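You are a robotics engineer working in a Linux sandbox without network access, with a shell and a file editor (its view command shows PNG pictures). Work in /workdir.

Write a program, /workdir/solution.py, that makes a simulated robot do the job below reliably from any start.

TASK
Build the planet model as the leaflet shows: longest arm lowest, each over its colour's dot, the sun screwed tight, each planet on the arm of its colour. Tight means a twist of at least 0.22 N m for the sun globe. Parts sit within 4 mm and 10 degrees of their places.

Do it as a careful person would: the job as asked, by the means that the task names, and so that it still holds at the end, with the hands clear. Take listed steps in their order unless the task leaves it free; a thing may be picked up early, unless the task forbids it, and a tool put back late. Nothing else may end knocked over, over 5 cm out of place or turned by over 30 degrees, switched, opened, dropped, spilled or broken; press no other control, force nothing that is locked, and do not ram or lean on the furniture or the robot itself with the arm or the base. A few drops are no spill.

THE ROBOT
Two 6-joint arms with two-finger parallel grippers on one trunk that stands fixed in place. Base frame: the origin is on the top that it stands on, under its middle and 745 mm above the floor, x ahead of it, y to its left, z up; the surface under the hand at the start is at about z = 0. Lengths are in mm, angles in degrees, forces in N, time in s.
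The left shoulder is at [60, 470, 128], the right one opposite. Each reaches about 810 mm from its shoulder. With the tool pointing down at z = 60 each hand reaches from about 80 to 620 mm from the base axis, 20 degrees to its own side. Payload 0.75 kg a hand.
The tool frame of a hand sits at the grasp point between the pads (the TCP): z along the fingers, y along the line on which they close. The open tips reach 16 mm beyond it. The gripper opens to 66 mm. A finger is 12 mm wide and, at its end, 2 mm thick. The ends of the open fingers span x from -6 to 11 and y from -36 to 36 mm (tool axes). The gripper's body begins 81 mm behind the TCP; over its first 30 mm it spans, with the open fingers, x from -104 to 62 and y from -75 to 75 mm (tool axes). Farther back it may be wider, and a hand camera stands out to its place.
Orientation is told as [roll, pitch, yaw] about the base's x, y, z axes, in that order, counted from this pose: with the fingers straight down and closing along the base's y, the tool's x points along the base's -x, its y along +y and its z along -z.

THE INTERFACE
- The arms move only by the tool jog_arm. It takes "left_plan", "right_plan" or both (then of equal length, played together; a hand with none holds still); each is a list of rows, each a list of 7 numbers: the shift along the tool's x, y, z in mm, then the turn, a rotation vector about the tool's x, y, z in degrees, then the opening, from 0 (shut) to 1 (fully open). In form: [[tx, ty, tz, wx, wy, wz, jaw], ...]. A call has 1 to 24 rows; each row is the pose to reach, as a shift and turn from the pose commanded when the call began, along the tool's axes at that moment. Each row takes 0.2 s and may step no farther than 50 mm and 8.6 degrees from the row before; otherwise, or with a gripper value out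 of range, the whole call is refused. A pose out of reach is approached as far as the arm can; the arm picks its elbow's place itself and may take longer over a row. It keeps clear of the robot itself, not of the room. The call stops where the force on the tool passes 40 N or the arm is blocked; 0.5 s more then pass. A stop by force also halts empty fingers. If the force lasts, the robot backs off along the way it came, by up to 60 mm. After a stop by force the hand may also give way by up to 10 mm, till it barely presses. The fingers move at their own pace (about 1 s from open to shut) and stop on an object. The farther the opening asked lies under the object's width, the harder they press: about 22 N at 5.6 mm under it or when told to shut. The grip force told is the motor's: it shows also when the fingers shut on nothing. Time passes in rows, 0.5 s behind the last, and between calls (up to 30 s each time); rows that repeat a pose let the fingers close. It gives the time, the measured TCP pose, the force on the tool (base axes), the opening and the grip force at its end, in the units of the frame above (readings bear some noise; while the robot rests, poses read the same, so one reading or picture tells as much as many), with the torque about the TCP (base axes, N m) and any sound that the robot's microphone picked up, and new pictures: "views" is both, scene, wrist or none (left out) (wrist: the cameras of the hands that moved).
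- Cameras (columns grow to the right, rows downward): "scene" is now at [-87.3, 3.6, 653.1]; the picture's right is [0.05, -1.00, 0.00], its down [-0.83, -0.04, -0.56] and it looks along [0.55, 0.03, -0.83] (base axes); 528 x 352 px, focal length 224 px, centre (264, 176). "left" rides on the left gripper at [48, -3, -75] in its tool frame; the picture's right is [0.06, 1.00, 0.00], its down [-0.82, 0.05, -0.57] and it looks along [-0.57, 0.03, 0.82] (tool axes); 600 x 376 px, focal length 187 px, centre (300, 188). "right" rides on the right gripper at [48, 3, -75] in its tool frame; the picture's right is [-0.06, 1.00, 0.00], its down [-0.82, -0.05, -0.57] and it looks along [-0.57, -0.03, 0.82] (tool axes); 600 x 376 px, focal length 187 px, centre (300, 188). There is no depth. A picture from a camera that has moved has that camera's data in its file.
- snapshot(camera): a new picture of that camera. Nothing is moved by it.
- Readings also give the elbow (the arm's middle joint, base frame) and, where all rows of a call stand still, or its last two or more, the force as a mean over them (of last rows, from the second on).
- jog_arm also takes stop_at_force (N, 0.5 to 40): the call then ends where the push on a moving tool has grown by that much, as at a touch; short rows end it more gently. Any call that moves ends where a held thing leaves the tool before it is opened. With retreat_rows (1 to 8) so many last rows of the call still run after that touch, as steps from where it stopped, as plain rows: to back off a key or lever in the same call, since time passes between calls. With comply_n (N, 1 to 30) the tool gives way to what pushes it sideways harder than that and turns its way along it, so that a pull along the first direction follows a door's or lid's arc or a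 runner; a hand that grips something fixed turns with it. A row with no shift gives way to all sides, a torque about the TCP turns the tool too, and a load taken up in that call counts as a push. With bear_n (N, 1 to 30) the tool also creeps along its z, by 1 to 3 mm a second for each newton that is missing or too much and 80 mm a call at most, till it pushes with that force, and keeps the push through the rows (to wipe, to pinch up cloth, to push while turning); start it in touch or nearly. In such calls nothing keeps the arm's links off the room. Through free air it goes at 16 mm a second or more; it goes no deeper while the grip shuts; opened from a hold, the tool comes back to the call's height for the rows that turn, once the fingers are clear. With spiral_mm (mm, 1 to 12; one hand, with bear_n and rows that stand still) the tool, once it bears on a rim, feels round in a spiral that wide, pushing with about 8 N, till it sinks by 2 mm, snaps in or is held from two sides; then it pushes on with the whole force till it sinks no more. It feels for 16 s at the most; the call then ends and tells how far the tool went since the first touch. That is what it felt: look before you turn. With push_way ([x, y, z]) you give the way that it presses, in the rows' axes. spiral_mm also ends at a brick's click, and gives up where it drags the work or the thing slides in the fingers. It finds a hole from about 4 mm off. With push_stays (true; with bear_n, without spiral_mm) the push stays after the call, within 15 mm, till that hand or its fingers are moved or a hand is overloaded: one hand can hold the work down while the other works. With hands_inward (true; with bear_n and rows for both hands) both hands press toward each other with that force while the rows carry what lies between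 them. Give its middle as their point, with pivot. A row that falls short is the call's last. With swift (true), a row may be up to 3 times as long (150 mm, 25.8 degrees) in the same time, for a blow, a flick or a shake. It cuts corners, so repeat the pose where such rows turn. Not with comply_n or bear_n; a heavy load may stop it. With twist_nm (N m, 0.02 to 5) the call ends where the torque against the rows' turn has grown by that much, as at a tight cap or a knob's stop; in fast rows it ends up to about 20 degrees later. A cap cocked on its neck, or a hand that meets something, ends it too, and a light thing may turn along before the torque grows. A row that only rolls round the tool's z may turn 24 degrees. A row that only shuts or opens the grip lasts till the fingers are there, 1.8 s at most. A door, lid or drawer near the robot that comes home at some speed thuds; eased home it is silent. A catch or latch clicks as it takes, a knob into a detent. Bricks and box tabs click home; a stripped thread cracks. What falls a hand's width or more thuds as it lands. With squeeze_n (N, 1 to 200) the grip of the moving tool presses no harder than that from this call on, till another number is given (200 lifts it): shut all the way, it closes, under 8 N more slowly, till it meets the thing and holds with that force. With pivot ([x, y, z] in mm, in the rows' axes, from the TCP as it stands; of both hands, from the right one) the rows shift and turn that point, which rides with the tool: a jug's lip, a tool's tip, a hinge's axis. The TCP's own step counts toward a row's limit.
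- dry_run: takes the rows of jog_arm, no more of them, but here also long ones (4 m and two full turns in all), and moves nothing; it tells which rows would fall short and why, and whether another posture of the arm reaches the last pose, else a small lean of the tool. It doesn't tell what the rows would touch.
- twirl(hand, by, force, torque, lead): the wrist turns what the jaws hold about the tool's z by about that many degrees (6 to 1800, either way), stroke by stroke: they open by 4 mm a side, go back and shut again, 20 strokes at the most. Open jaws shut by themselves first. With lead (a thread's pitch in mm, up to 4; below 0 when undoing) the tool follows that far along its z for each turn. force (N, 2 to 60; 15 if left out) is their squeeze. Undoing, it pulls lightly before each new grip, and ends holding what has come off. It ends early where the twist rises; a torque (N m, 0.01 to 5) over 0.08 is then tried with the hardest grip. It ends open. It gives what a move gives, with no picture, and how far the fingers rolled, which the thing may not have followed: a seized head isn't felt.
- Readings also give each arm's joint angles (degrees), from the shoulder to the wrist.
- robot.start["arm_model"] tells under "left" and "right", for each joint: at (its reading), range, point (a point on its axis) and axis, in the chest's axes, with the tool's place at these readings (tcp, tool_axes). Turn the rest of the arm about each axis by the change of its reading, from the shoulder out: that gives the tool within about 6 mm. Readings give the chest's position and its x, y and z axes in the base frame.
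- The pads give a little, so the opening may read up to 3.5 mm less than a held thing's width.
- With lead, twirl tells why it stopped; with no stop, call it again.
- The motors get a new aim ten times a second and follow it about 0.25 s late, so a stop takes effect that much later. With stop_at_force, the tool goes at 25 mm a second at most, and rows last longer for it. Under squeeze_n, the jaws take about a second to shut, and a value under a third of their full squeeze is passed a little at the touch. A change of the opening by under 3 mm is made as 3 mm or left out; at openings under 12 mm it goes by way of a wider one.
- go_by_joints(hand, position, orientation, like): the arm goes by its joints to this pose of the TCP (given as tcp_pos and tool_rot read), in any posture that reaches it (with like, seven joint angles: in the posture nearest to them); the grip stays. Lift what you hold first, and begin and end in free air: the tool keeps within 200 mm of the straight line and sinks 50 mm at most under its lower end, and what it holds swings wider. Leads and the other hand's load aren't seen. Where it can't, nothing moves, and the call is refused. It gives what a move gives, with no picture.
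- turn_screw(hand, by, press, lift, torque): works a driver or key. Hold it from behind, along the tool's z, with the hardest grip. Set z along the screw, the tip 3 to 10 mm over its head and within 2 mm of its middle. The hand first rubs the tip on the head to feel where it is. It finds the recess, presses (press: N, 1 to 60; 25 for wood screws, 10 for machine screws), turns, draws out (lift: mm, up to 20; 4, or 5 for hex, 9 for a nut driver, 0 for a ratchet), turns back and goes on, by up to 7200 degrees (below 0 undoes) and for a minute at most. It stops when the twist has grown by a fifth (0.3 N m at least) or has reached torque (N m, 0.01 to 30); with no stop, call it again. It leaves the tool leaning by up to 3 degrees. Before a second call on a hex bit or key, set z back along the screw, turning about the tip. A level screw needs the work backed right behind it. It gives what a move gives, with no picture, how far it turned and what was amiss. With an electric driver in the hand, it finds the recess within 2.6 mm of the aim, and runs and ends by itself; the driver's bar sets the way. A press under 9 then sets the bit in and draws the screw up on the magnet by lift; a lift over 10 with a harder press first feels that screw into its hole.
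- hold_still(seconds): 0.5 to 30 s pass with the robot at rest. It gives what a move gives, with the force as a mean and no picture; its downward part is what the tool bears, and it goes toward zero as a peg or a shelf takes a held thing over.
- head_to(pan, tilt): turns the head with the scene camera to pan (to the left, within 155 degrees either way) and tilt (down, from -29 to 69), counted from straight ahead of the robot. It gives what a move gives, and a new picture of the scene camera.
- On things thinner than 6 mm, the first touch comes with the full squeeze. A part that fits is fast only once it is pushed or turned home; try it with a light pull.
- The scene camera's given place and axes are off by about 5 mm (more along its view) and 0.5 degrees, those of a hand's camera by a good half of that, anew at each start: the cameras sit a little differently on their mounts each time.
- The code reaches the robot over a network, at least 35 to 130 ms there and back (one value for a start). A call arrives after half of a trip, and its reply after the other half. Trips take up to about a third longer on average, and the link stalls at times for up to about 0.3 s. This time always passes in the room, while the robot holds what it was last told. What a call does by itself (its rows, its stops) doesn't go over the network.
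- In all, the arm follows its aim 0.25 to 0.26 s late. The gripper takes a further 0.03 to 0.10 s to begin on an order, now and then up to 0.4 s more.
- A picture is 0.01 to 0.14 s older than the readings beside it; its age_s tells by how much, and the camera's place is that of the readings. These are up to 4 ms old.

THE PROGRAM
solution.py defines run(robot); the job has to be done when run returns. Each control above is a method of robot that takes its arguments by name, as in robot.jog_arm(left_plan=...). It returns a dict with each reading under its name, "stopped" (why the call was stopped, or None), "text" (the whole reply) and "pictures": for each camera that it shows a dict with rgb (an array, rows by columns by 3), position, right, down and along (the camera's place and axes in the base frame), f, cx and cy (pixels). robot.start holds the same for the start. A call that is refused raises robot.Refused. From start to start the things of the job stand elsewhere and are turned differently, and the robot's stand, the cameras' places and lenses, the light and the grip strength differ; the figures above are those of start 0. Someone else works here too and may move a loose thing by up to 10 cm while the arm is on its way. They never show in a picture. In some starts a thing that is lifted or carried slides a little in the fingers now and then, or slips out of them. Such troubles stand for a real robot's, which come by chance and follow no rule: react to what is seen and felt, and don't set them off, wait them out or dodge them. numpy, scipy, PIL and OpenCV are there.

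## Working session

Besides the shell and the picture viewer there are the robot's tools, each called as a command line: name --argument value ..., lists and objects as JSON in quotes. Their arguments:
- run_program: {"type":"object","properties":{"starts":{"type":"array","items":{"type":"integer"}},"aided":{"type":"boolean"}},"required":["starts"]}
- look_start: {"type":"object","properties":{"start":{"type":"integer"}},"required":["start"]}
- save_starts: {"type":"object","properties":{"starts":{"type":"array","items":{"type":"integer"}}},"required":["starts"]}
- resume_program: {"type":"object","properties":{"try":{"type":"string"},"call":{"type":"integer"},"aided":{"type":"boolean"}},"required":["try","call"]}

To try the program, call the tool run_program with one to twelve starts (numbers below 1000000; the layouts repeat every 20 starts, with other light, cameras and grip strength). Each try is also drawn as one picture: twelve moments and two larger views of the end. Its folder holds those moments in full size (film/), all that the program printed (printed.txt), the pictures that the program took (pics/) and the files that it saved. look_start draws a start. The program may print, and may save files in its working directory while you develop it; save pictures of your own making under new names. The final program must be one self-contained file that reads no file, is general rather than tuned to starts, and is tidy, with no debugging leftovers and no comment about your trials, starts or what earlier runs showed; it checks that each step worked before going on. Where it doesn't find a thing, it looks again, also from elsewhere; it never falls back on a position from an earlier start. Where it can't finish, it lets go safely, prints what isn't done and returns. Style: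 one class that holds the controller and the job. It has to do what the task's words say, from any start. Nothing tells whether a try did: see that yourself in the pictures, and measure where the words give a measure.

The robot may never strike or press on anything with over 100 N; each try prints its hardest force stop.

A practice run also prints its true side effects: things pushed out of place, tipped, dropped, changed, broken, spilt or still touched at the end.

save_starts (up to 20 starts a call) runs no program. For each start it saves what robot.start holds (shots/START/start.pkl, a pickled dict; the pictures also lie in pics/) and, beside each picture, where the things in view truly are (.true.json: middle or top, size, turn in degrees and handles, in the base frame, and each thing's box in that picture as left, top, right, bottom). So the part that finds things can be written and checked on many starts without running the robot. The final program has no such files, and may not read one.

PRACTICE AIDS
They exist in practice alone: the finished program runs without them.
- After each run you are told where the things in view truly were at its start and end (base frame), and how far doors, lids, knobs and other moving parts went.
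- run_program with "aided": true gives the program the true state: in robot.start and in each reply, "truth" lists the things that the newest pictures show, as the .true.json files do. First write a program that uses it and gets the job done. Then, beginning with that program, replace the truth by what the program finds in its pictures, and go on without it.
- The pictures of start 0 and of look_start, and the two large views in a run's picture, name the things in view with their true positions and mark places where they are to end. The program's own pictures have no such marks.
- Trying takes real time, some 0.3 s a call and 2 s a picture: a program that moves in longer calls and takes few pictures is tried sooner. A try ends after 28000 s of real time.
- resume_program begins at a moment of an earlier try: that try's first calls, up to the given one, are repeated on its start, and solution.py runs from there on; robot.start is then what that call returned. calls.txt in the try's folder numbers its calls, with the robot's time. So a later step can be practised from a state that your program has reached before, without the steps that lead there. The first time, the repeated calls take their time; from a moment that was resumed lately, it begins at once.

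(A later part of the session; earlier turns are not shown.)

View /workdir/tmp/out.png

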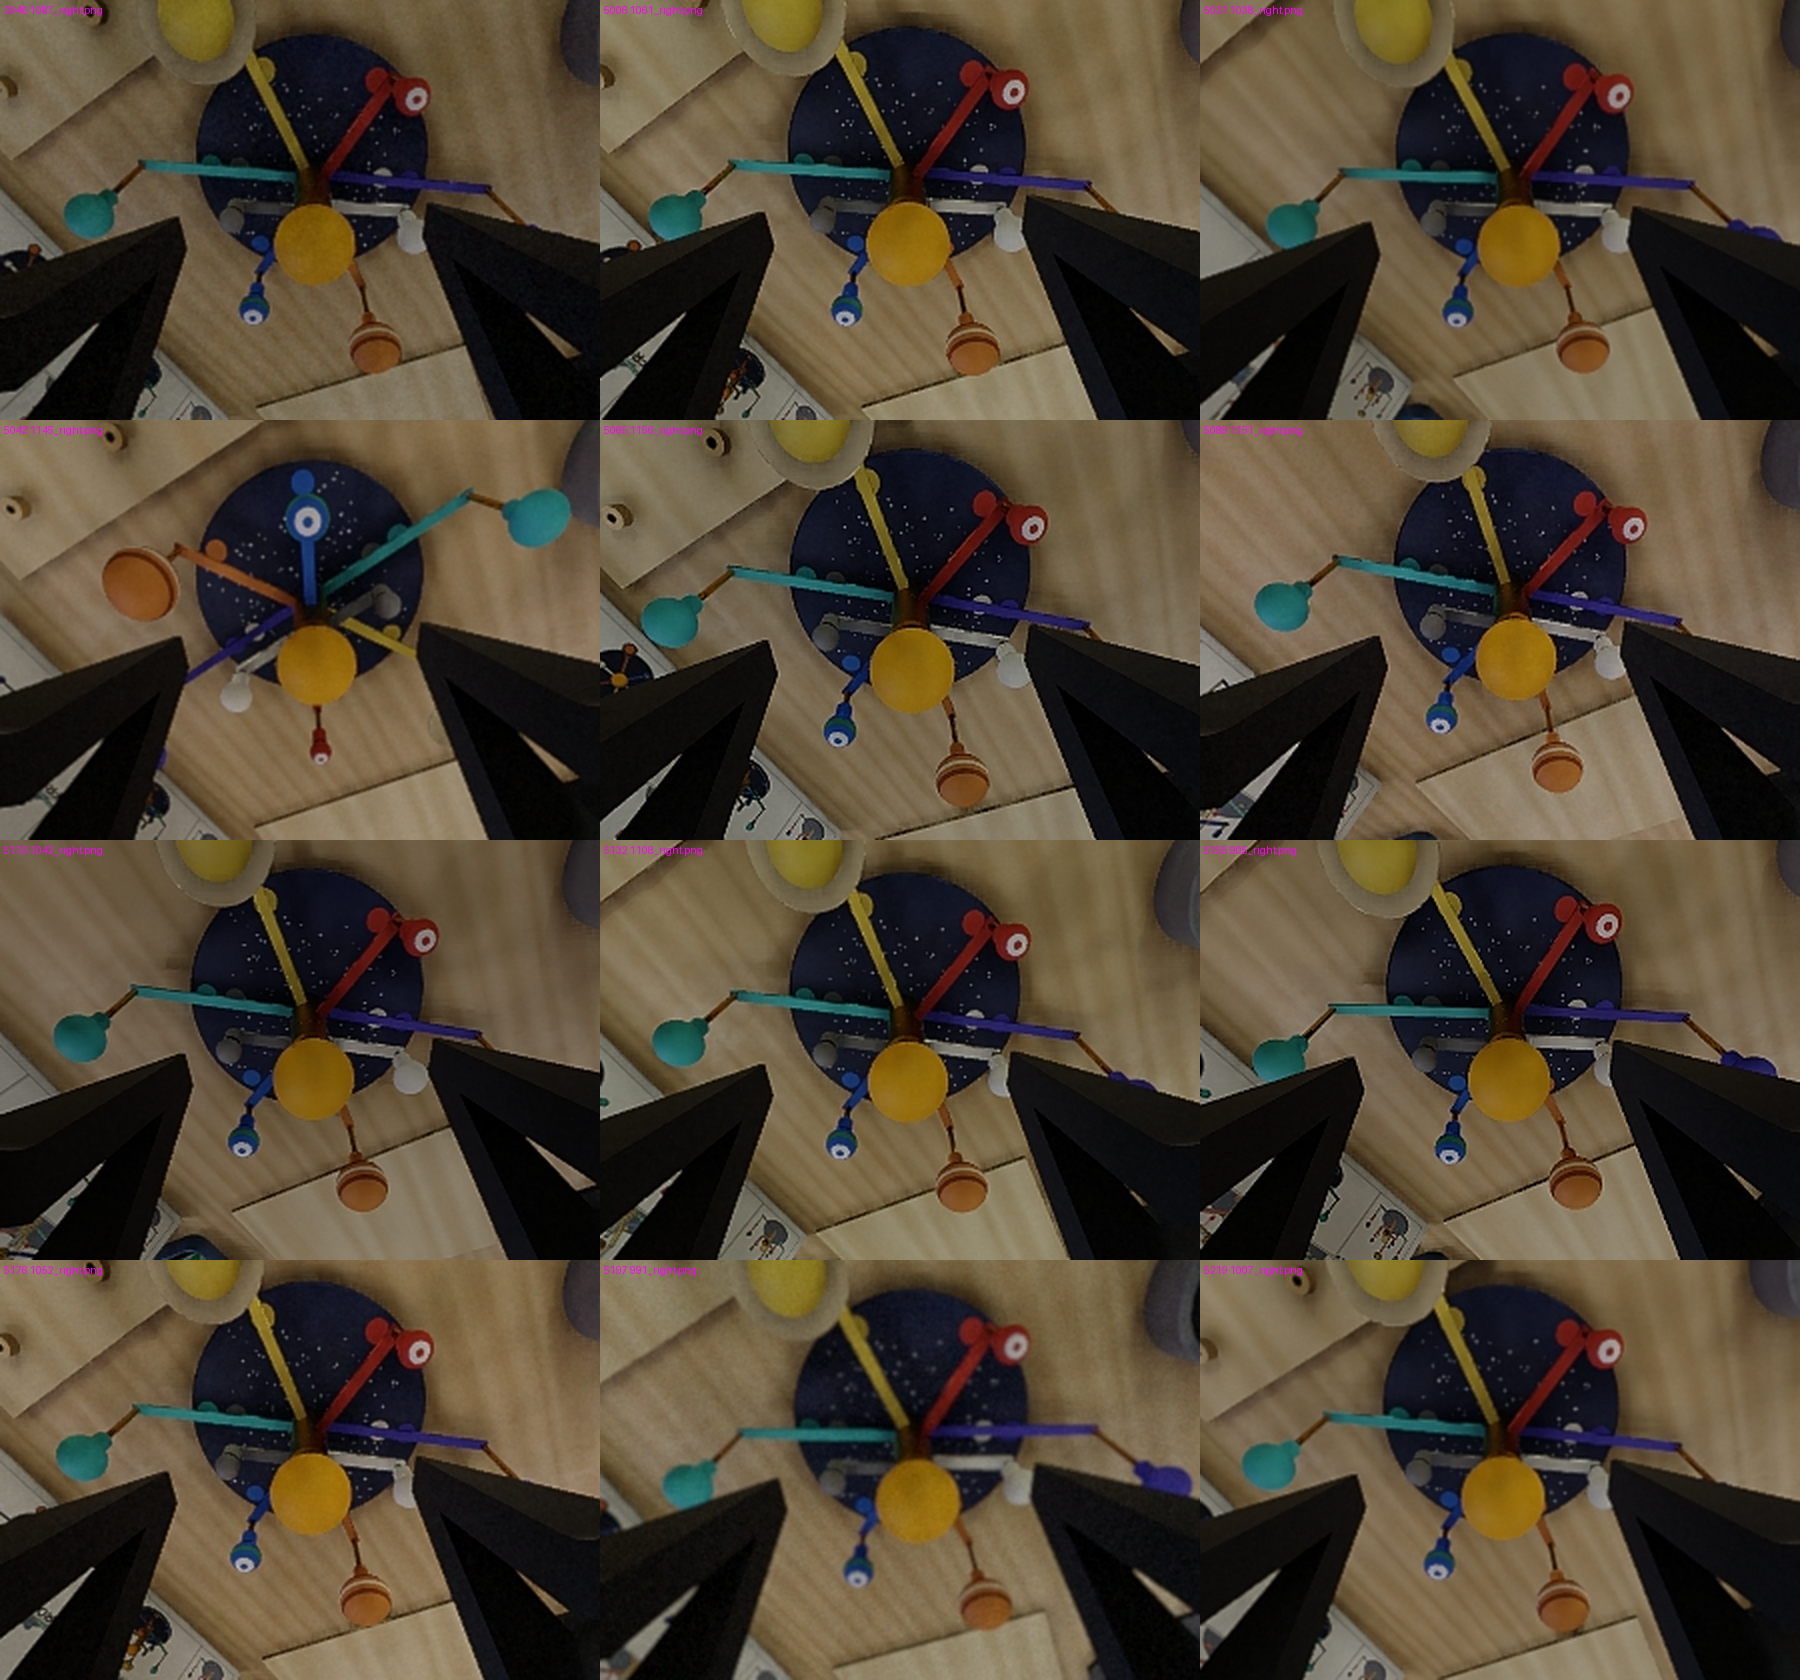

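```bash
cd /workdir && cmp solution.py tmp/final_074.py && echo same && wc -l solution.py && python -c "import ast;ast.parse(open('solution.py').read());print('ok')" && grep -nE "open\(|imwrite|pickle|truth|np\.load|np\.save" solution.py | head; ls runs | grep ^074; for d in runs/074_start*; do echo "== $d"; cat $d/printed.txt | tail -n 8; done
```

```text
same
2254 solution.py
ok
074_start2046
074_start5006
074_start5021
074_start5043
074_start5065
074_start5089
074_start5110
074_start5132
074_start5155
074_start5176
074_start5197
074_start5219
== runs/074_start2046
The planet model is built.
== runs/074_start5006
The planet model is built.
== runs/074_start5021
The planet model is built.
== runs/074_start5043
The planet model is built.
== runs/074_start5065
The planet model is built.
== runs/074_start5089
The planet model is built.
== runs/074_start5110
The planet model is built.
== runs/074_start5132
The planet model is built.
== runs/074_start5155
The planet model is built.
== runs/074_start5176
The planet model is built.
== runs/074_start5197
The planet model is built.
== runs/074_start5219
The planet model is built.
```

```bash
cd /workdir && ls runs/074_start5089 && head -n 5 runs/074_start5089/calls.txt && for d in runs/074_start*; do echo "== $d $(wc -l < $d/calls.txt)"; grep -n "go_by_joints" $d/calls.txt | cut -c1-60 | tr '\n' '|' ; echo; done
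```

```text
calls.txt
film
film.png
pics
printed.txt
solution.py
1 0.9 s go_by_joints
2 1.8 s go_by_joints
3 4.2 s jog_arm
4 6.3 s jog_arm
5 7.5 s head_to
== runs/074_start2046 1030
1:1 0.8 s go_by_joints|2:2 1.6 s go_by_joints|591:591 1057.2 s go_by_joints|592:592 1058.0 s go_by_joints|616:616 1097.3 s go_by_joints|617:617 1098.1 s go_by_joints|
== runs/074_start5006 1004
1:1 0.8 s go_by_joints|2:2 1.6 s go_by_joints|600:600 1051.2 s go_by_joints|601:601 1052.0 s go_by_joints|
== runs/074_start5021 981
1:1 0.8 s go_by_joints|2:2 1.6 s go_by_joints|57:57 165.6 s go_by_joints|58:58 166.4 s go_by_joints|62:62 172.5 s go_by_joints|63:63 173.3 s go_by_joints|567:567 1013.2 s go_by_joints|568:568 1014.0 s go_by_joints|
== runs/074_start5043 1087
1:1 0.8 s go_by_joints|2:2 1.6 s go_by_joints|543:543 954.2 s go_by_joints|544:544 955.0 s go_by_joints|616:616 1047.5 s go_by_joints|617:617 1048.3 s go_by_joints|1061:1061 1695.8 s go_by_joints|1062:1062 1696.7 s go_by_joints|
== runs/074_start5065 1099
1:1 0.8 s go_by_joints|2:2 1.5 s go_by_joints|605:605 1050.5 s go_by_joints|606:606 1051.3 s go_by_joints|
== runs/074_start5089 1090
1:1 0.9 s go_by_joints|2:2 1.8 s go_by_joints|257:257 478.1 s go_by_joints|258:258 478.9 s go_by_joints|261:261 485.7 s go_by_joints|262:262 486.5 s go_by_joints|485:485 873.5 s go_by_joints|486:486 874.4 s go_by_joints|489:489 878.9 s go_by_joints|490:490 879.8 s go_by_joints|533:533 987.9 s go_by_joints|534:534 988.8 s go_by_joints|539:539 1002.4 s go_by_joints|540:540 1003.2 s go_by_joints|546:546 1020.0 s go_by_joints|547:547 1020.8 s go_by_joints|659:659 1268.4 s go_by_joints|660:660 1269.2 s go_by_joints|
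== runs/074_start5110 985
1:1 0.8 s go_by_joints|2:2 1.6 s go_by_joints|264:264 502.6 s go_by_joints|265:265 503.4 s go_by_joints|268:268 509.0 s go_by_joints|269:269 509.7 s go_by_joints|528:528 985.1 s go_by_joints|529:529 985.9 s go_by_joints|
== runs/074_start5132 1050
1:1 0.8 s go_by_joints|2:2 1.6 s go_by_joints|535:535 998.7 s go_by_joints|536:536 999.5 s go_by_joints|
== runs/074_start5155 849
1:1 0.8 s go_by_joints|2:2 1.6 s go_by_joints|475:475 919.5 s go_by_joints|476:476 920.3 s go_by_joints|
== runs/074_start5176 994
1:1 0.8 s go_by_joints|2:2 1.6 s go_by_joints|461:461 796.8 s go_by_joints|462:462 797.5 s go_by_joints|465:465 802.5 s go_by_joints|466:466 803.3 s go_by_joints|591:591 1058.1 s go_by_joints|592:592 1058.9 s go_by_joints|
== runs/074_start5197 935
1:1 0.8 s go_by_joints|2:2 1.6 s go_by_joints|46:46 142.2 s go_by_joints|47:47 143.0 s go_by_joints|508:508 951.2 s go_by_joints|509:509 952.0 s go_by_joints|
== runs/074_start5219 952
1:1 0.8 s go_by_joints|2:2 1.6 s go_by_joints|540:540 977.8 s go_by_joints|541:541 978.6 s go_by_joints|
```

```bash
cd /workdir && ls runs/074_start5089/pics | head -n 12; ls runs/074_start5089/pics | wc -l; f=$(ls runs/074_start5089/pics/*.json | sed -n 30p); echo $f; cat $f | head -c 800; echo; sed -n 245,270p runs/074_start5089/calls.txt; grep -n "go_by_joints" -B12 -A12 solution.py | head -n 120
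```

```text
000_left.json
000_left.png
000_right.json
000_right.png
000_scene.json
000_scene.png
006_scene.json
006_scene.png
008_left.json
008_left.png
009_left.json
009_left.png
490
runs/074_start5089/pics/051_right.json
{"position": [286.8, -271.4, 229.9], "right": [-0.9791, -0.0671, 0.1919], "down": [0.1297, 0.5207, 0.8438], "along": [-0.1565, 0.8511, -0.5012], "f": 187.2, "cx": 300.0, "cy": 188.0, "age_s": 0.045}
245 461.8 s jog_arm
246 461.9 s snapshot
247 463.5 s jog_arm
248 465.4 s jog_arm
249 466.6 s jog_arm
250 467.5 s jog_arm
251 469.9 s jog_arm
252 470.8 s jog_arm
253 471.6 s jog_arm
254 472.4 s jog_arm
255 474.1 s jog_arm
256 477.2 s jog_arm
257 478.1 s go_by_joints
258 478.9 s go_by_joints
259 480.1 s jog_arm
260 484.8 s jog_arm
261 485.7 s go_by_joints
262 486.5 s go_by_joints
263 488.1 s jog_arm
264 492.4 s jog_arm
265 496.7 s jog_arm
266 501.6 s jog_arm
267 505.0 s jog_arm
268 507.9 s jog_arm
269 508.0 s snapshot
270 509.5 s jog_arm
428-                self.take_command()
429-                raise Trouble(f"the {hand} hand was stopped: {reason}")
430-        return self.view(hand) if look else None
431-
432-    def take_command(self):
433-        """Gives both hands an absolute order to stay where they are, so that their commands are known exactly."""
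434-        for hand in SHOULDER:
435-            angles = self.joints(hand)
436-            angles = angles + self.dead_band(hand, angles).mean(0)
437-            pose = self.forward(hand, angles)
438-            turn = Rotation.from_matrix(pose[:3, :3] @ tool_turn(0, 0)).as_euler("xyz", degrees=True)
439-            with suppress(self.robot.Refused):
440:                self.reading = self.robot.go_by_joints(hand=hand, position=pose[:3, 3].tolist(),
441-                                                       orientation=turn.tolist(), like=np.insert(angles, 2, 0).tolist())
442-            self.command[hand] = angles
443-
444-    def follow(self, hand, path, look=False, rest=0):
445-        """Takes the joints along a path, leading each one by its friction, and lets them rest for some rows."""
446-        now = self.joints(hand)
447-        lead, commands = self.command[hand] - now, []
448-        for index, angles in enumerate(path):
449-            low, high = self.dead_band(hand, angles)
450-            change = angles - now
451-            moving, before = abs(change) > 0.015, lead
452-            lead = np.where(moving, np.where(change > 0, high, low), np.clip(lead, low + 0.05, high - 0.05))
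```

```bash
cd /workdir && sed -n 395,430p solution.py; grep -n "take_command" solution.py; grep -n "def " solution.py | sed -n 1,200p
```

```text
    def dead_band(self, hand, angles):
        """How far a joint's command must lead it to move it down (first row) or up (second row)."""
        pose, jacobian = self.forward(hand, angles, True)
        weight = -np.degrees(jacobian[2] + np.cross(jacobian[3:].T, np.radians(-120 * pose[:3, 2]))[:, 2]) / 1000
        low = [-0.19, min(-5.7 * weight[1], -0.5), -0.9, -0.12 - 5 * weight[3], -0.22 - 6 * weight[4], -0.2]
        high = [0.16, 0.35 - 1.35 * weight[1], 0.15, 0.14 - 5 * weight[3], 0.22 - 6 * weight[4], 0.18]
        return np.array([low, high]) + self.drag[hand]

    def send(self, hand, commands, look=False, **options):
        """Plays a list of joint commands as rows of jog_arm; with `look`, returns the hand's picture at the end."""
        rows, last = [], self.command[hand]
        for angles in commands:
            for count in range(1, 200):
                poses = [self.forward(hand, each) for each in np.linspace(last, angles, count + 1)]
                steps = [inv(start) @ end for start, end in zip(poses, poses[1:])]
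                short = all(norm(step[:3, 3]) < 46 and norm(rotvec(step)) < 8 for step in steps)
                if short and abs(angles - last).max() < 20 * count:
                    break
            rows += list(np.linspace(last, angles, count + 1)[1:])
            last = angles
        while rows:
            size = -(-len(rows) // -(-len(rows) // 22))
            batch, rows = rows[:size], rows[size:]
            origin = inv(self.forward(hand, self.command[hand]))
            steps = [origin @ self.forward(hand, angles) for angles in batch]
            plan = [[*map(float, step[:3, 3]), *map(float, rotvec(step)), float(self.jaw[hand])] for step in steps]
            views = "wrist" if look and not rows else "none"
            self.reading = self.robot.jog_arm(**{hand + "_plan": plan}, views=views, **options)
            self.command[hand] = batch[-1]
            reason = self.reading["stopped"] or ("out of reach" in self.reading["text"] and "out of reach")
            if reason:
                self.lost_base |= "force" in reason
                self.take_command()
                raise Trouble(f"the {hand} hand was stopped: {reason}")
        return self.view(hand) if look else None
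428:                self.take_command()
432:    def take_command(self):
2090:        self.take_command()
2184:        self.take_command()
88:def rot(vector):
93:def rotvec(matrix):
102:def frame(place=(0, 0, 0), turn=(0, 0, 0)):
110:def nudge(six):
114:def apply(pose, points):
118:def unit(vectors):
123:def heading(angle):
128:def azimuth(vector):
132:def wrap(angle):
136:def tool_turn(direction, lean):
141:def soft(value, width):
146:def across(direction):
152:def pointed(pose, axis):
159:def swung(pose, view):
166:def tilt(pose):
170:def circle(radius, height=0.0, count=24):
174:def solids_of(part):
183:    def rod(material, radius, low, high, x=0.0, count=24):
210:def screens_of(part, pose):
216:def spheres_of(part):
234:def placed(part, pose):
239:def lowest(part, pose):
244:def foot_of(colour):
249:def slant_of(axis):
254:def least_slant(colour):
259:def most_slant(colour):
264:def backed(tool, distance):
268:def wrist_of(hand, tool):
273:def raised(pose, height):
277:def name_of(part):
288:    def __init__(self, robot):
319:    def forward(self, hand, angles, jacobian=False):
333:    def inverse(self, hand, pose, seed):
345:    def true_pose(self, hand, angles, errors=None):
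350:    def true_angles(self, hand, pose, seed):
356:    def posture(self, hand, pose, margin=6.0):
373:    def needed_posture(self, hand, pose, margin=1.0):
380:    def joints(self, hand):
388:    def tool(self, hand):
391:    def opening(self, hand):
396:    def dead_band(self, hand, angles):
404:    def send(self, hand, commands, look=False, **options):
432:    def take_command(self):
444:    def follow(self, hand, path, look=False, rest=0):
459:    def swing(self, hand, start, goal):
466:    def above(self, hand, angles, height):
476:    def rise(self, hand, height):
479:    def exit_from(self, hand, angles, level):
490:    def route(self, hand, start, goal):
505:    def travel(self, hand, pose, look=False):
513:    def hover(self, hand, pose, height):
517:    def glide(self, hand, pose, step, rest=0):
534:    def point_jacobian(self, hand, point):
540:    def settle(self, hand, pose, point=(0, 0, 0), within=0.35, height=1.5, turn=1.0, tries=6):
559:    def learn_drag(self, hand, before, wanted):
567:    def sink(self, hand, depth, point=(0, 0, 0), step=1.0):
572:    def grip(self, hand, opening, **options):
581:    def stated_camera(picture):
585:    def view(self, camera):
596:    def place_view(self, view):
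601:    def look(self, camera):
606:    def project(view, points):
611:    def sample(image, pixels):
621:    def dot_places():
624:    def search_base(self, view, near, span):
658:    def find_dot(self, view, base, middle, reach):
687:    def sight_base(self, view):
689:        def misses(six, dots, pixels):
707:    def find_fingertips(self, views):
715:        def pixels(guesses, places):
719:        def contrast(guesses, gap):
729:    def solve_calibration(self, hand, sightings, fingertips):
738:        def base_of(values, stand):
742:        def misses(values):
757:    def park(self, hand):
760:    def calibrate(self, hand, fingertips):
783:    def add_sighting(self, view, sightings, cost, fingertips):
811:    def prepare(self, view):
835:    def tone(self, view, material):
842:    def match_colour(self, view, material):
876:    def probe(self, view, material, points):
883:    def evidence(self, views, groups):
896:    def ball_evidence(self, views, material, radius, centres, inner=(0.45, 0.78)):
897:        def rings(shares):
903:    def arm_evidence(self, views, colour, turns, middles):
916:    def peaks(self, views, material, radius, heights, near, count):
932:    def climb(score, start, spread, rounds=5):
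941:    def search_arm(self, views, colour, near):
943:        def score(guesses):
967:    def search_ball(self, views, colour, near):
977:    def peg_evidence(self, views, colour, centre, axes):
992:    def search_peg(self, views, colour, centre, expected=UP, floor=-2.0):
1002:    def outline(self, view, solids, pose):
1038:    def find_edges(self, view, material, pixels, normals, reach):
1060:    def fit(self, views, solids, pose, spread, reaches=(3.0, 2.0, 1.5, 1.5), axes=None):
1087:    def fit_arm(self, views, part, guess):
1097:    def fit_globe(self, views, part, centre):
1113:    def fit_neck(self, views, pose):
1120:    def fit_ringed(self, views, part, first, ground):
1122:        def merit(fit):
1134:    def bar_colour(self, views, colour, pose):
1138:    def locate(self, part, views, near=None):
1154:    def on_disc(self, points):
1157:    def on_post(self, pose):
1160:    def find_arm_board(self):
1171:    def find_globe_board(self, views):
1173:        def score(trials):
1190:    def carries(self, part):
1193:    def obstacles(self, *skipped):
1203:    def off_board(self, points):
1211:    def floor(self, points, level):
1219:    def gripper_boxes(opening):
1224:    def gripper_corners(self, tool, opening):
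1230:    def gripper_room(self, tool, opening, obstacles, ground=BOARD_TOP):
1240:    def gap(spheres, obstacles):
1243:    def room(self, hand, tool, obstacles):
1253:    def permitted(self, hand, tool, opening):
1272:    def strain(hand, tool):
1277:    def roll_of(hand, tool):
1284:    def ground_under(part, pose):
1288:    def in_holder(part, pose):
1291:    def grips(self, part, pose):
1297:    def base_grips(self, pose):
1306:    def arm_grips(colour, pose):
1316:    def globe_grips(self, colour, pose):
1345:    def foot_shows(colour, axis):
1349:    def picks(self, hand, part, direct):
1381:    def seat_of(self, part):
1391:    def in_seat(self, part, pose):
1397:    def mounting(self, hand, part, grip, width):
1414:    def lays(self, part, grip, width, useful):
1431:    def free_map(self, obstacles):
1441:    def resting(self, hand, part, grip, width, useful=True):
1477:    def plan_pick(self, hand, part, direct):
1492:    def overreach(self, base):
1505:    def good_stands(self):
1524:    def survey(self, hand, inward=0):
1536:    def take_stock(self, views, parts):
1547:    def aimed_at(self, hand, place, direction, slant, distance):
1558:    def look_at(self, hand, place, turns=(45, -45), slant=28, distance=175):
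1572:    def nearest_hands(place):
1575:    def use(self, hand):
1582:    def search_for(self, part):
1592:    def find_base(self):
1602:    def fit_base(self, view, guess):
1611:    def update_base(self, view, needed=True):
1626:    def look_at_base(self, hand):
1639:    def approach(self, hand, part, tool):
1645:    def close_on(self, hand, part, pose, tool, width):
1663:    def pick(self, hand, part, views, tool, width, opening):
1678:    def lift(self, hand, height):
1680:        def freedom(shift):
1696:    def see_arm(self, view, part, pose):
1707:    def see_ball(self, view, part, pose):
1718:    def see_foot(self, view, part, pose):
1723:        def fitted(guess, doubt):
1737:    def see_held(self, hand, view):
1752:    def check_held(self, hand, view, allowed):
1757:    def unhold(self, hand):
1766:    def let_go(self, hand, spare=10):
1775:    def put_down(self, hand):
1799:    def move_base(self):
1815:    def shift_base(self, hand, tool, width, opening, way):
1833:    def leave_base(self, hand):
1842:    def carry_base(self, hand, way):
1859:    def hub_at(self, hand, height):
1864:    def held_pose(self, hand):
1868:    def aim_at_post(self, hand):
1875:    def mount_arm(self, hand):
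1915:    def mark_mounted(self, part, pose):
1921:    def socket_of(self, part):
1930:    def see_socket(self, view, socket, spread):
1943:    def insert_globe(self, hand):
1951:        def foot():
1954:        def foot_at(place):
1990:    def push_home(self, hand, socket):
2002:    def mount_globe(self, hand):
2017:    def roll(self, hand, angle, **options):
2023:    def straddle_sun(self, hand):
2025:        def wound_back(centre):
2045:    def screw_sun(self, hand):
2069:    def tighten(self, hand, idle):
2087:    def get_ready(self):
2112:    def fetch(self, part, make_room=True):
2142:    def well_held(self, hand):
2151:    def advance(self, part):
2169:    def recover(self):
2186:    def done(self, part):
2189:    def attempt(self, step, *arguments):
2200:    def install(self, part):
2211:    def review(self):
2230:    def stand_clear(self):
2237:    def build(self):
2253:def run(robot):
```

```bash
cd /workdir && for s in 5089 5021 5110 5176 5197 2046 5043; do echo "== $s"; ls runs/074_start$s/pics/*.png | xargs -n1 basename | sed 's/.png//; s/_scene/s/; s/_left/l/; s/_right/r/' | tr '\n' ' '; echo; echo "snap/head:"; grep -E "snapshot|head_to" runs/074_start$s/calls.txt | awk '{print $1}' | tr '\n' ' '; echo; done
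```

```text
== 5089
000l 000r 000s 006s 008l 009l 011l 012l 013l 015l 016l 018l 019l 021l 022l 025l 028l 030l 034r 035r 037r 038r 039r 041r 042r 044r 045r 048r 050r 051r 053r 054r 061r 065r 082r 086l 091l 1002r 1011r 1015r 1018r 1021r 1026r 1033r 1035r 1044r 1045r 1048r 1060r 1063r 1066r 1074r 1077r 1087r 1090r 1105r 1109r 1111r 1112r 1115r 1128r 1133r 1137r 1145r 1149r 114l 1151r 1152r 1154r 126l 129l 138l 139l 142l 149l 153l 158l 166l 168l 178l 185l 190l 193l 198l 212l 216l 225l 231l 237l 239l 240l 243l 253l 257l 264l 271l 278l 281l 282l 285l 305l 306l 309l 320l 324l 328l 332l 338l 340l 341l 344l 355l 357l 364l 373l 380l 383l 384l 388l 399l 402l 407l 418l 423l 426l 427l 429l 440l 443l 447l 454l 462l 466l 467l 469l 470l 473l 486l 489l 496l 506l 513l 517r 518r 520r 534r 543r 544r 546r 547r 549r 550r 553r 564r 567r 576r 577r 580r 581r 583r 584r 589r 590r 596r 597r 603r 604r 606r 617r 618r 627r 631r 634r 643r 645r 648r 656r 659r 664r 667r 676r 686r 696r 704r 713r 721r 735r 741r 742r 744r 757r 759r 762r 765r 771r 773r 774r 777r 787r 792r 795r 799r 804r 807r 808r 811r 819r 822r 825r 829r 832r 843r 847r 851r 852r 855r 866r 870r 873r 877r 881r 883r 884r 886r 896r 898r 907r 908r 911r 921r 924r 929r 937r 940r 954r 957r 969r 973r 975r 976r 979r 989r 991r 994r 999r 
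snap/head:
5 46 90 101 114 121 124 129 136 138 147 154 166 179 182 191 196 202 207 217 220 227 234 240 246 269 279 283 287 290 296 301 312 314 321 329 336 343 354 357 362 372 377 383 393 396 400 407 414 424 437 440 447 456 463 470 483 501 512 552 563 579 588 590 593 601 604 608 611 620 630 639 647 655 663 677 686 698 700 703 706 712 718 728 733 736 740 744 751 759 762 765 769 772 783 787 794 805 809 812 816 820 825 835 849 859 862 867 875 878 891 894 906 910 916 926 928 931 936 939 947 951 962 969 984 995 998 1001 1009 1012 1022 1025 1040 1044 1050 1062 1067 1071 1079 1083 
== 5021
000l 000r 000s 006s 008l 009l 011l 012l 013l 015l 016l 018l 019l 021l 022l 025l 028l 030l 034r 035r 037r 038r 039r 041r 042r 044r 045r 048r 050r 052r 053r 055r 061l 064l 089r 091r 094r 1002r 1015r 1020r 1024r 1032r 1036r 1038r 1039r 1041r 110r 115l 118l 122l 133l 136l 149l 158l 165l 170l 174l 204l 215l 216l 225l 227l 229l 241l 243l 254l 261l 268l 270l 271l 273l 283l 285l 295l 299l 305l 309l 312l 318l 325l 328l 335l 342l 348l 350l 351l 354l 365l 367l 374l 387l 393l 397l 398l 400l 411l 415l 421l 436l 442l 446l 447l 449l 460l 463l 468l 481l 487l 491l 493l 495l 504l 507l 514l 520l 526l 529r 530r 532r 542r 545r 548r 559r 562r 566r 569r 579r 588r 599r 608r 617r 625r 639r 645r 646r 649r 658r 660r 663r 683r 687r 689r 690r 694r 703r 708r 711r 719r 723r 725r 726r 728r 736r 738r 743r 756r 759r 779r 783r 788r 791r 797r 808r 812r 816r 819r 824r 830r 834r 836r 837r 840r 848r 850r 855r 864r 867r 873r 877r 880r 881r 883r 896r 898r 901r 910r 913r 935r 938r 949r 954r 956r 957r 959r 969r 971r 974r 982r 985r 992r 996r 998r 999r 
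snap/head:
5 45 70 94 104 107 119 127 133 171 181 194 205 207 217 224 230 235 244 246 256 259 265 277 284 287 293 300 306 311 322 324 330 343 349 355 366 369 375 390 396 402 413 416 420 433 439 446 455 458 465 470 476 482 492 494 497 508 511 515 518 527 536 546 555 563 571 585 594 603 605 608 628 632 638 647 652 655 663 667 672 679 681 686 699 702 722 726 739 750 754 758 761 766 772 776 781 789 791 796 805 808 814 818 824 836 838 841 850 853 875 878 889 893 898 908 910 913 921 924 931 935 941 953 958 962 970 974 
== 5110
000l 000r 000s 006s 008l 009l 011l 012l 013l 015l 016l 018l 019l 021l 022l 024l 025l 027l 031r 032r 034r 035r 036r 038r 039r 041r 042r 044r 045r 047r 048r 050r 056l 059l 078l 081l 082l 086l 097l 1003r 1005r 1006r 1009r 101l 1020r 1025r 1029r 1036r 1040r 1042r 1043r 1045r 106l 120l 126l 131l 136l 139l 147l 148l 158l 161l 163l 173l 175l 179l 189l 197l 199l 200l 202l 215l 217l 223l 228l 234l 239l 242l 247l 256l 259l 264l 281l 287l 289l 291l 293l 313l 314l 316l 327l 329l 336l 344l 349l 352l 353l 355l 367l 370l 375l 387l 393l 396l 397l 400l 413l 416l 420l 428l 435l 439l 440l 442l 456l 459l 463l 481l 488l 491r 492r 494r 502r 506r 509r 515r 518r 522r 525r 537r 545r 555r 563r 574r 585r 600r 610r 611r 613r 624r 627r 631r 637r 641r 647r 651r 653r 654r 657r 667r 671r 674r 680r 685r 688r 689r 691r 701r 704r 707r 725r 731r 736r 740r 746r 756r 759r 769r 770r 776r 786r 791r 795r 805r 809r 811r 813r 815r 826r 828r 831r 849r 852r 865r 869r 886r 889r 905r 909r 912r 913r 915r 928r 930r 933r 936r 940r 943r 946r 951r 962r 964r 968r 977r 980r 990r 993r 999r 
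snap/head:
5 42 64 74 77 82 94 100 111 118 132 141 143 147 156 163 168 180 182 187 192 198 210 218 221 226 242 248 253 275 285 287 294 301 306 312 323 326 331 342 348 354 367 370 374 381 388 395 408 411 415 432 439 445 453 456 459 465 468 472 475 486 494 503 511 521 532 547 559 570 573 577 583 586 592 596 602 612 616 619 625 629 635 645 648 651 668 674 689 699 718 728 733 737 747 751 756 767 769 772 790 793 806 809 826 829 845 849 855 867 869 872 875 879 890 901 903 907 916 919 928 931 937 941 947 958 963 967 974 978 
== 5176
000l 000r 000s 006s 008l 009l 011l 012l 014l 015l 017l 018l 020l 021l 023l 024l 026l 027l 032r 033r 035r 036r 037r 039r 040r 042r 043r 046r 048r 049r 051r 052r 059l 062l 078l 081l 085l 095l 1000r 1003r 1016r 1022r 1025r 1036r 1039r 1046r 1050r 1052r 1053r 1055r 105l 110l 119l 131l 140l 147l 151l 159l 172l 176l 184l 190l 196l 202l 207l 231l 241l 242l 251l 252l 255l 266l 269l 275l 281l 288l 293l 297l 303l 313l 316l 322l 334l 341l 343l 344l 346l 353l 357l 362l 369l 376l 379l 380l 382l 393l 396l 400l 406l 411l 415l 416l 418l 427l 431l 436l 442l 448l 452l 454l 456l 467l 470l 480l 486l 492l 495r 496r 498r 518r 519r 521r 522r 525r 537r 542r 550r 551r 558r 565r 568r 571r 582r 585r 590r 593r 601r 611r 622r 631r 640r 650r 667r 673r 674r 676r 686r 688r 691r 710r 713r 723r 726r 730r 734r 736r 737r 740r 751r 756r 759r 763r 767r 769r 770r 772r 783r 785r 788r 811r 815r 822r 826r 829r 831r 836r 848r 852r 856r 861r 864r 880r 884r 886r 887r 889r 902r 904r 910r 918r 922r 924r 925r 927r 935r 937r 942r 947r 950r 956r 960r 962r 964r 966r 976r 978r 981r 993r 997r 999r 
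snap/head:
5 43 71 80 84 92 103 111 128 141 144 152 157 163 196 206 218 229 231 237 243 249 263 273 276 281 293 299 304 311 314 319 326 332 338 348 351 355 361 366 372 381 384 389 395 401 408 419 422 431 437 443 449 474 486 506 513 516 519 530 533 537 540 548 557 568 576 585 595 611 620 630 632 635 653 656 666 669 673 677 683 694 698 701 705 709 714 725 727 730 752 756 763 767 777 789 793 796 801 804 820 824 829 842 844 849 857 861 866 874 876 881 886 889 895 899 904 914 916 919 931 935 941 954 959 962 973 976 983 987 
== 5197
000l 000r 000s 006s 008l 009l 011l 012l 013l 015l 016l 018l 019l 021l 022l 024l 025l 027l 031r 032r 034r 035r 036r 038r 039r 041r 042r 045r 048r 050r 051r 053r 059l 062l 067l 070l 089l 092l 096l 102l 114l 119l 122l 127l 134l 142l 146l 153l 167l 171l 175l 180l 187l 190l 193l 196l 206l 209l 213l 218l 225l 230l 234l 240l 252l 256l 265l 273l 280l 282l 283l 285l 298l 301l 311l 316l 321l 324l 326l 328l 340l 345l 352l 361l 367l 369l 370l 373l 382l 389l 393l 403l 408l 413l 414l 417l 426l 429l 434l 440l 447l 450r 451r 453r 467r 469r 472r 487r 490r 494r 497r 509r 520r 529r 541r 552r 564r 579r 587r 588r 590r 602r 604r 607r 618r 622r 624r 625r 628r 638r 642r 645r 650r 653r 658r 662r 665r 666r 668r 680r 682r 685r 696r 702r 704r 705r 708r 720r 725r 728r 745r 749r 751r 752r 754r 766r 768r 773r 784r 787r 808r 812r 815r 816r 818r 828r 830r 833r 836r 840r 859r 863r 866r 869r 875r 889r 891r 900r 901r 904r 914r 917r 923r 932r 936r 944r 948r 950r 951r 954r 963r 968r 972r 985r 989r 991r 992r 994r 
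snap/head:
5 44 51 78 89 93 96 101 107 124 137 140 144 149 155 163 173 175 179 184 190 204 216 219 228 236 242 247 259 262 271 276 281 287 299 303 310 319 324 330 339 345 349 358 363 371 380 383 388 394 400 406 419 421 424 439 442 446 449 460 470 479 490 501 512 527 538 549 551 554 565 569 575 584 588 591 596 599 604 608 614 625 627 630 641 647 653 665 669 672 689 693 698 710 712 716 727 730 751 755 761 770 772 775 778 782 801 805 817 830 845 855 858 863 872 876 884 888 894 903 908 912 924 928 
== 2046
000l 000r 000s 006s 008l 009l 011l 012l 013l 015l 016l 018l 019l 021l 022l 024l 025l 027l 031r 032r 034r 035r 036r 038r 039r 041r 042r 044r 045r 047r 048r 050r 056l 059l 082l 086r 089r 1003r 1005r 1009r 1019r 1024r 1026r 1027r 1030r 1043r 1048r 1052r 1071r 1074r 1081r 1085r 1087r 1089r 1091r 111r 115l 119l 129l 136l 141l 150l 163l 165l 169l 171l 180l 187l 194l 199l 205l 215l 218l 229l 235l 244l 247l 250l 252l 266l 268l 276l 290l 298l 302l 306l 311l 320l 323l 327l 333l 335l 344l 350l 353l 355l 357l 365l 368l 377l 381l 386l 389l 390l 394l 407l 410l 419l 432l 438l 441l 443l 445l 453l 456l 461l 469l 471l 479l 485l 489l 491l 493l 500l 503l 512l 523l 530l 533r 534r 536r 547r 549r 557r 558r 561r 571r 574r 577r 584r 587r 591r 594r 605r 613r 622r 631r 640r 649r 659r 665r 666r 669r 674r 675r 677r 678r 681r 691r 692r 701r 702r 706r 716r 719r 722r 730r 734r 749r 753r 756r 759r 764r 775r 779r 782r 791r 794r 800r 804r 815r 819r 822r 823r 826r 839r 841r 844r 851r 855r 857r 858r 861r 872r 876r 879r 886r 889r 899r 903r 905r 907r 909r 919r 921r 925r 928r 932r 935r 939r 942r 943r 945r 958r 960r 963r 967r 970r 977r 981r 984r 987r 992r 
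snap/head:
5 42 67 102 109 113 121 133 135 139 141 149 156 172 181 184 194 200 208 216 229 231 238 252 259 272 280 283 287 292 294 303 309 315 323 326 334 338 343 350 363 366 374 387 393 399 407 410 415 422 424 432 438 445 452 455 464 474 481 487 497 511 520 523 526 533 536 540 543 553 561 569 578 586 595 605 614 626 636 650 660 663 666 674 678 692 696 707 718 722 725 734 737 743 746 757 761 768 781 783 786 792 796 802 813 817 820 827 830 840 844 849 859 861 865 868 872 875 879 885 897 899 902 906 909 916 920 931 942 944 948 958 962 968 981 986 990 1009 1012 1019 1023 
== 5043
000l 000r 000s 006s 008l 009l 011l 012l 013l 015l 016l 018l 019l 021l 022l 024l 025l 027l 031r 032r 034r 035r 036r 038r 039r 041r 042r 045r 048r 050r 051r 053r 059l 062l 082l 085l 089l 095l 1000r 1003r 1008r 1015r 1017r 1018r 1021r 1034r 1038r 1042r 1054r 1058r 1060r 1061r 1065r 106l 1077r 1079r 1083r 108l 1093r 1096r 1100r 1104r 1106r 1107r 1109r 1113r 1116r 1128r 1138r 1145r 1146r 1148r 115l 123l 132l 137l 141l 153l 163l 166l 173l 185l 191l 195l 196l 198l 207l 209l 217l 222l 229l 235l 239l 245l 256l 260l 265l 278l 280l 293l 295l 305l 311l 314l 315l 319l 332l 336l 347l 361l 367l 369l 370l 373l 385l 389l 397l 412l 414l 421l 428l 431l 432l 434l 444l 448l 458l 473l 479l 481l 482l 484l 498l 500l 510l 523l 530l 533r 534r 536r 545r 547r 550r 553r 557r 561r 564r 572r 581r 589r 599r 654r 662r 673r 689r 699l 706l 721l 724r 725r 727r 738r 740r 743r 750r 755r 759r 762r 765r 769r 771r 772r 774r 787r 789r 793r 799r 802r 805r 809r 831r 835r 837r 838r 840r 853r 855r 858r 867r 871r 874r 877r 882r 892r 894r 898r 902r 907r 909r 910r 912r 924r 926r 929r 937r 940r 952r 957r 959r 960r 964r 977r 981r 984r 988r 991r 
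snap/head:
5 44 72 82 84 90 97 105 125 134 137 143 154 160 166 174 176 183 188 194 209 220 223 228 240 242 255 257 266 272 279 292 295 306 319 325 331 342 346 353 368 370 377 383 389 398 402 412 426 432 437 450 452 462 475 481 487 496 498 501 504 507 511 514 522 530 538 547 601 609 620 635 652 672 683 685 688 695 699 703 706 709 713 718 731 733 737 742 745 748 752 774 778 783 795 797 800 809 813 824 834 836 840 844 848 853 865 867 870 878 881 893 897 904 917 921 924 928 931 940 943 948 954 960 973 977 981 993 997 1003 1015 1017 1021 1031 1034 1038 1042 1051 1054 1065 1075 
```

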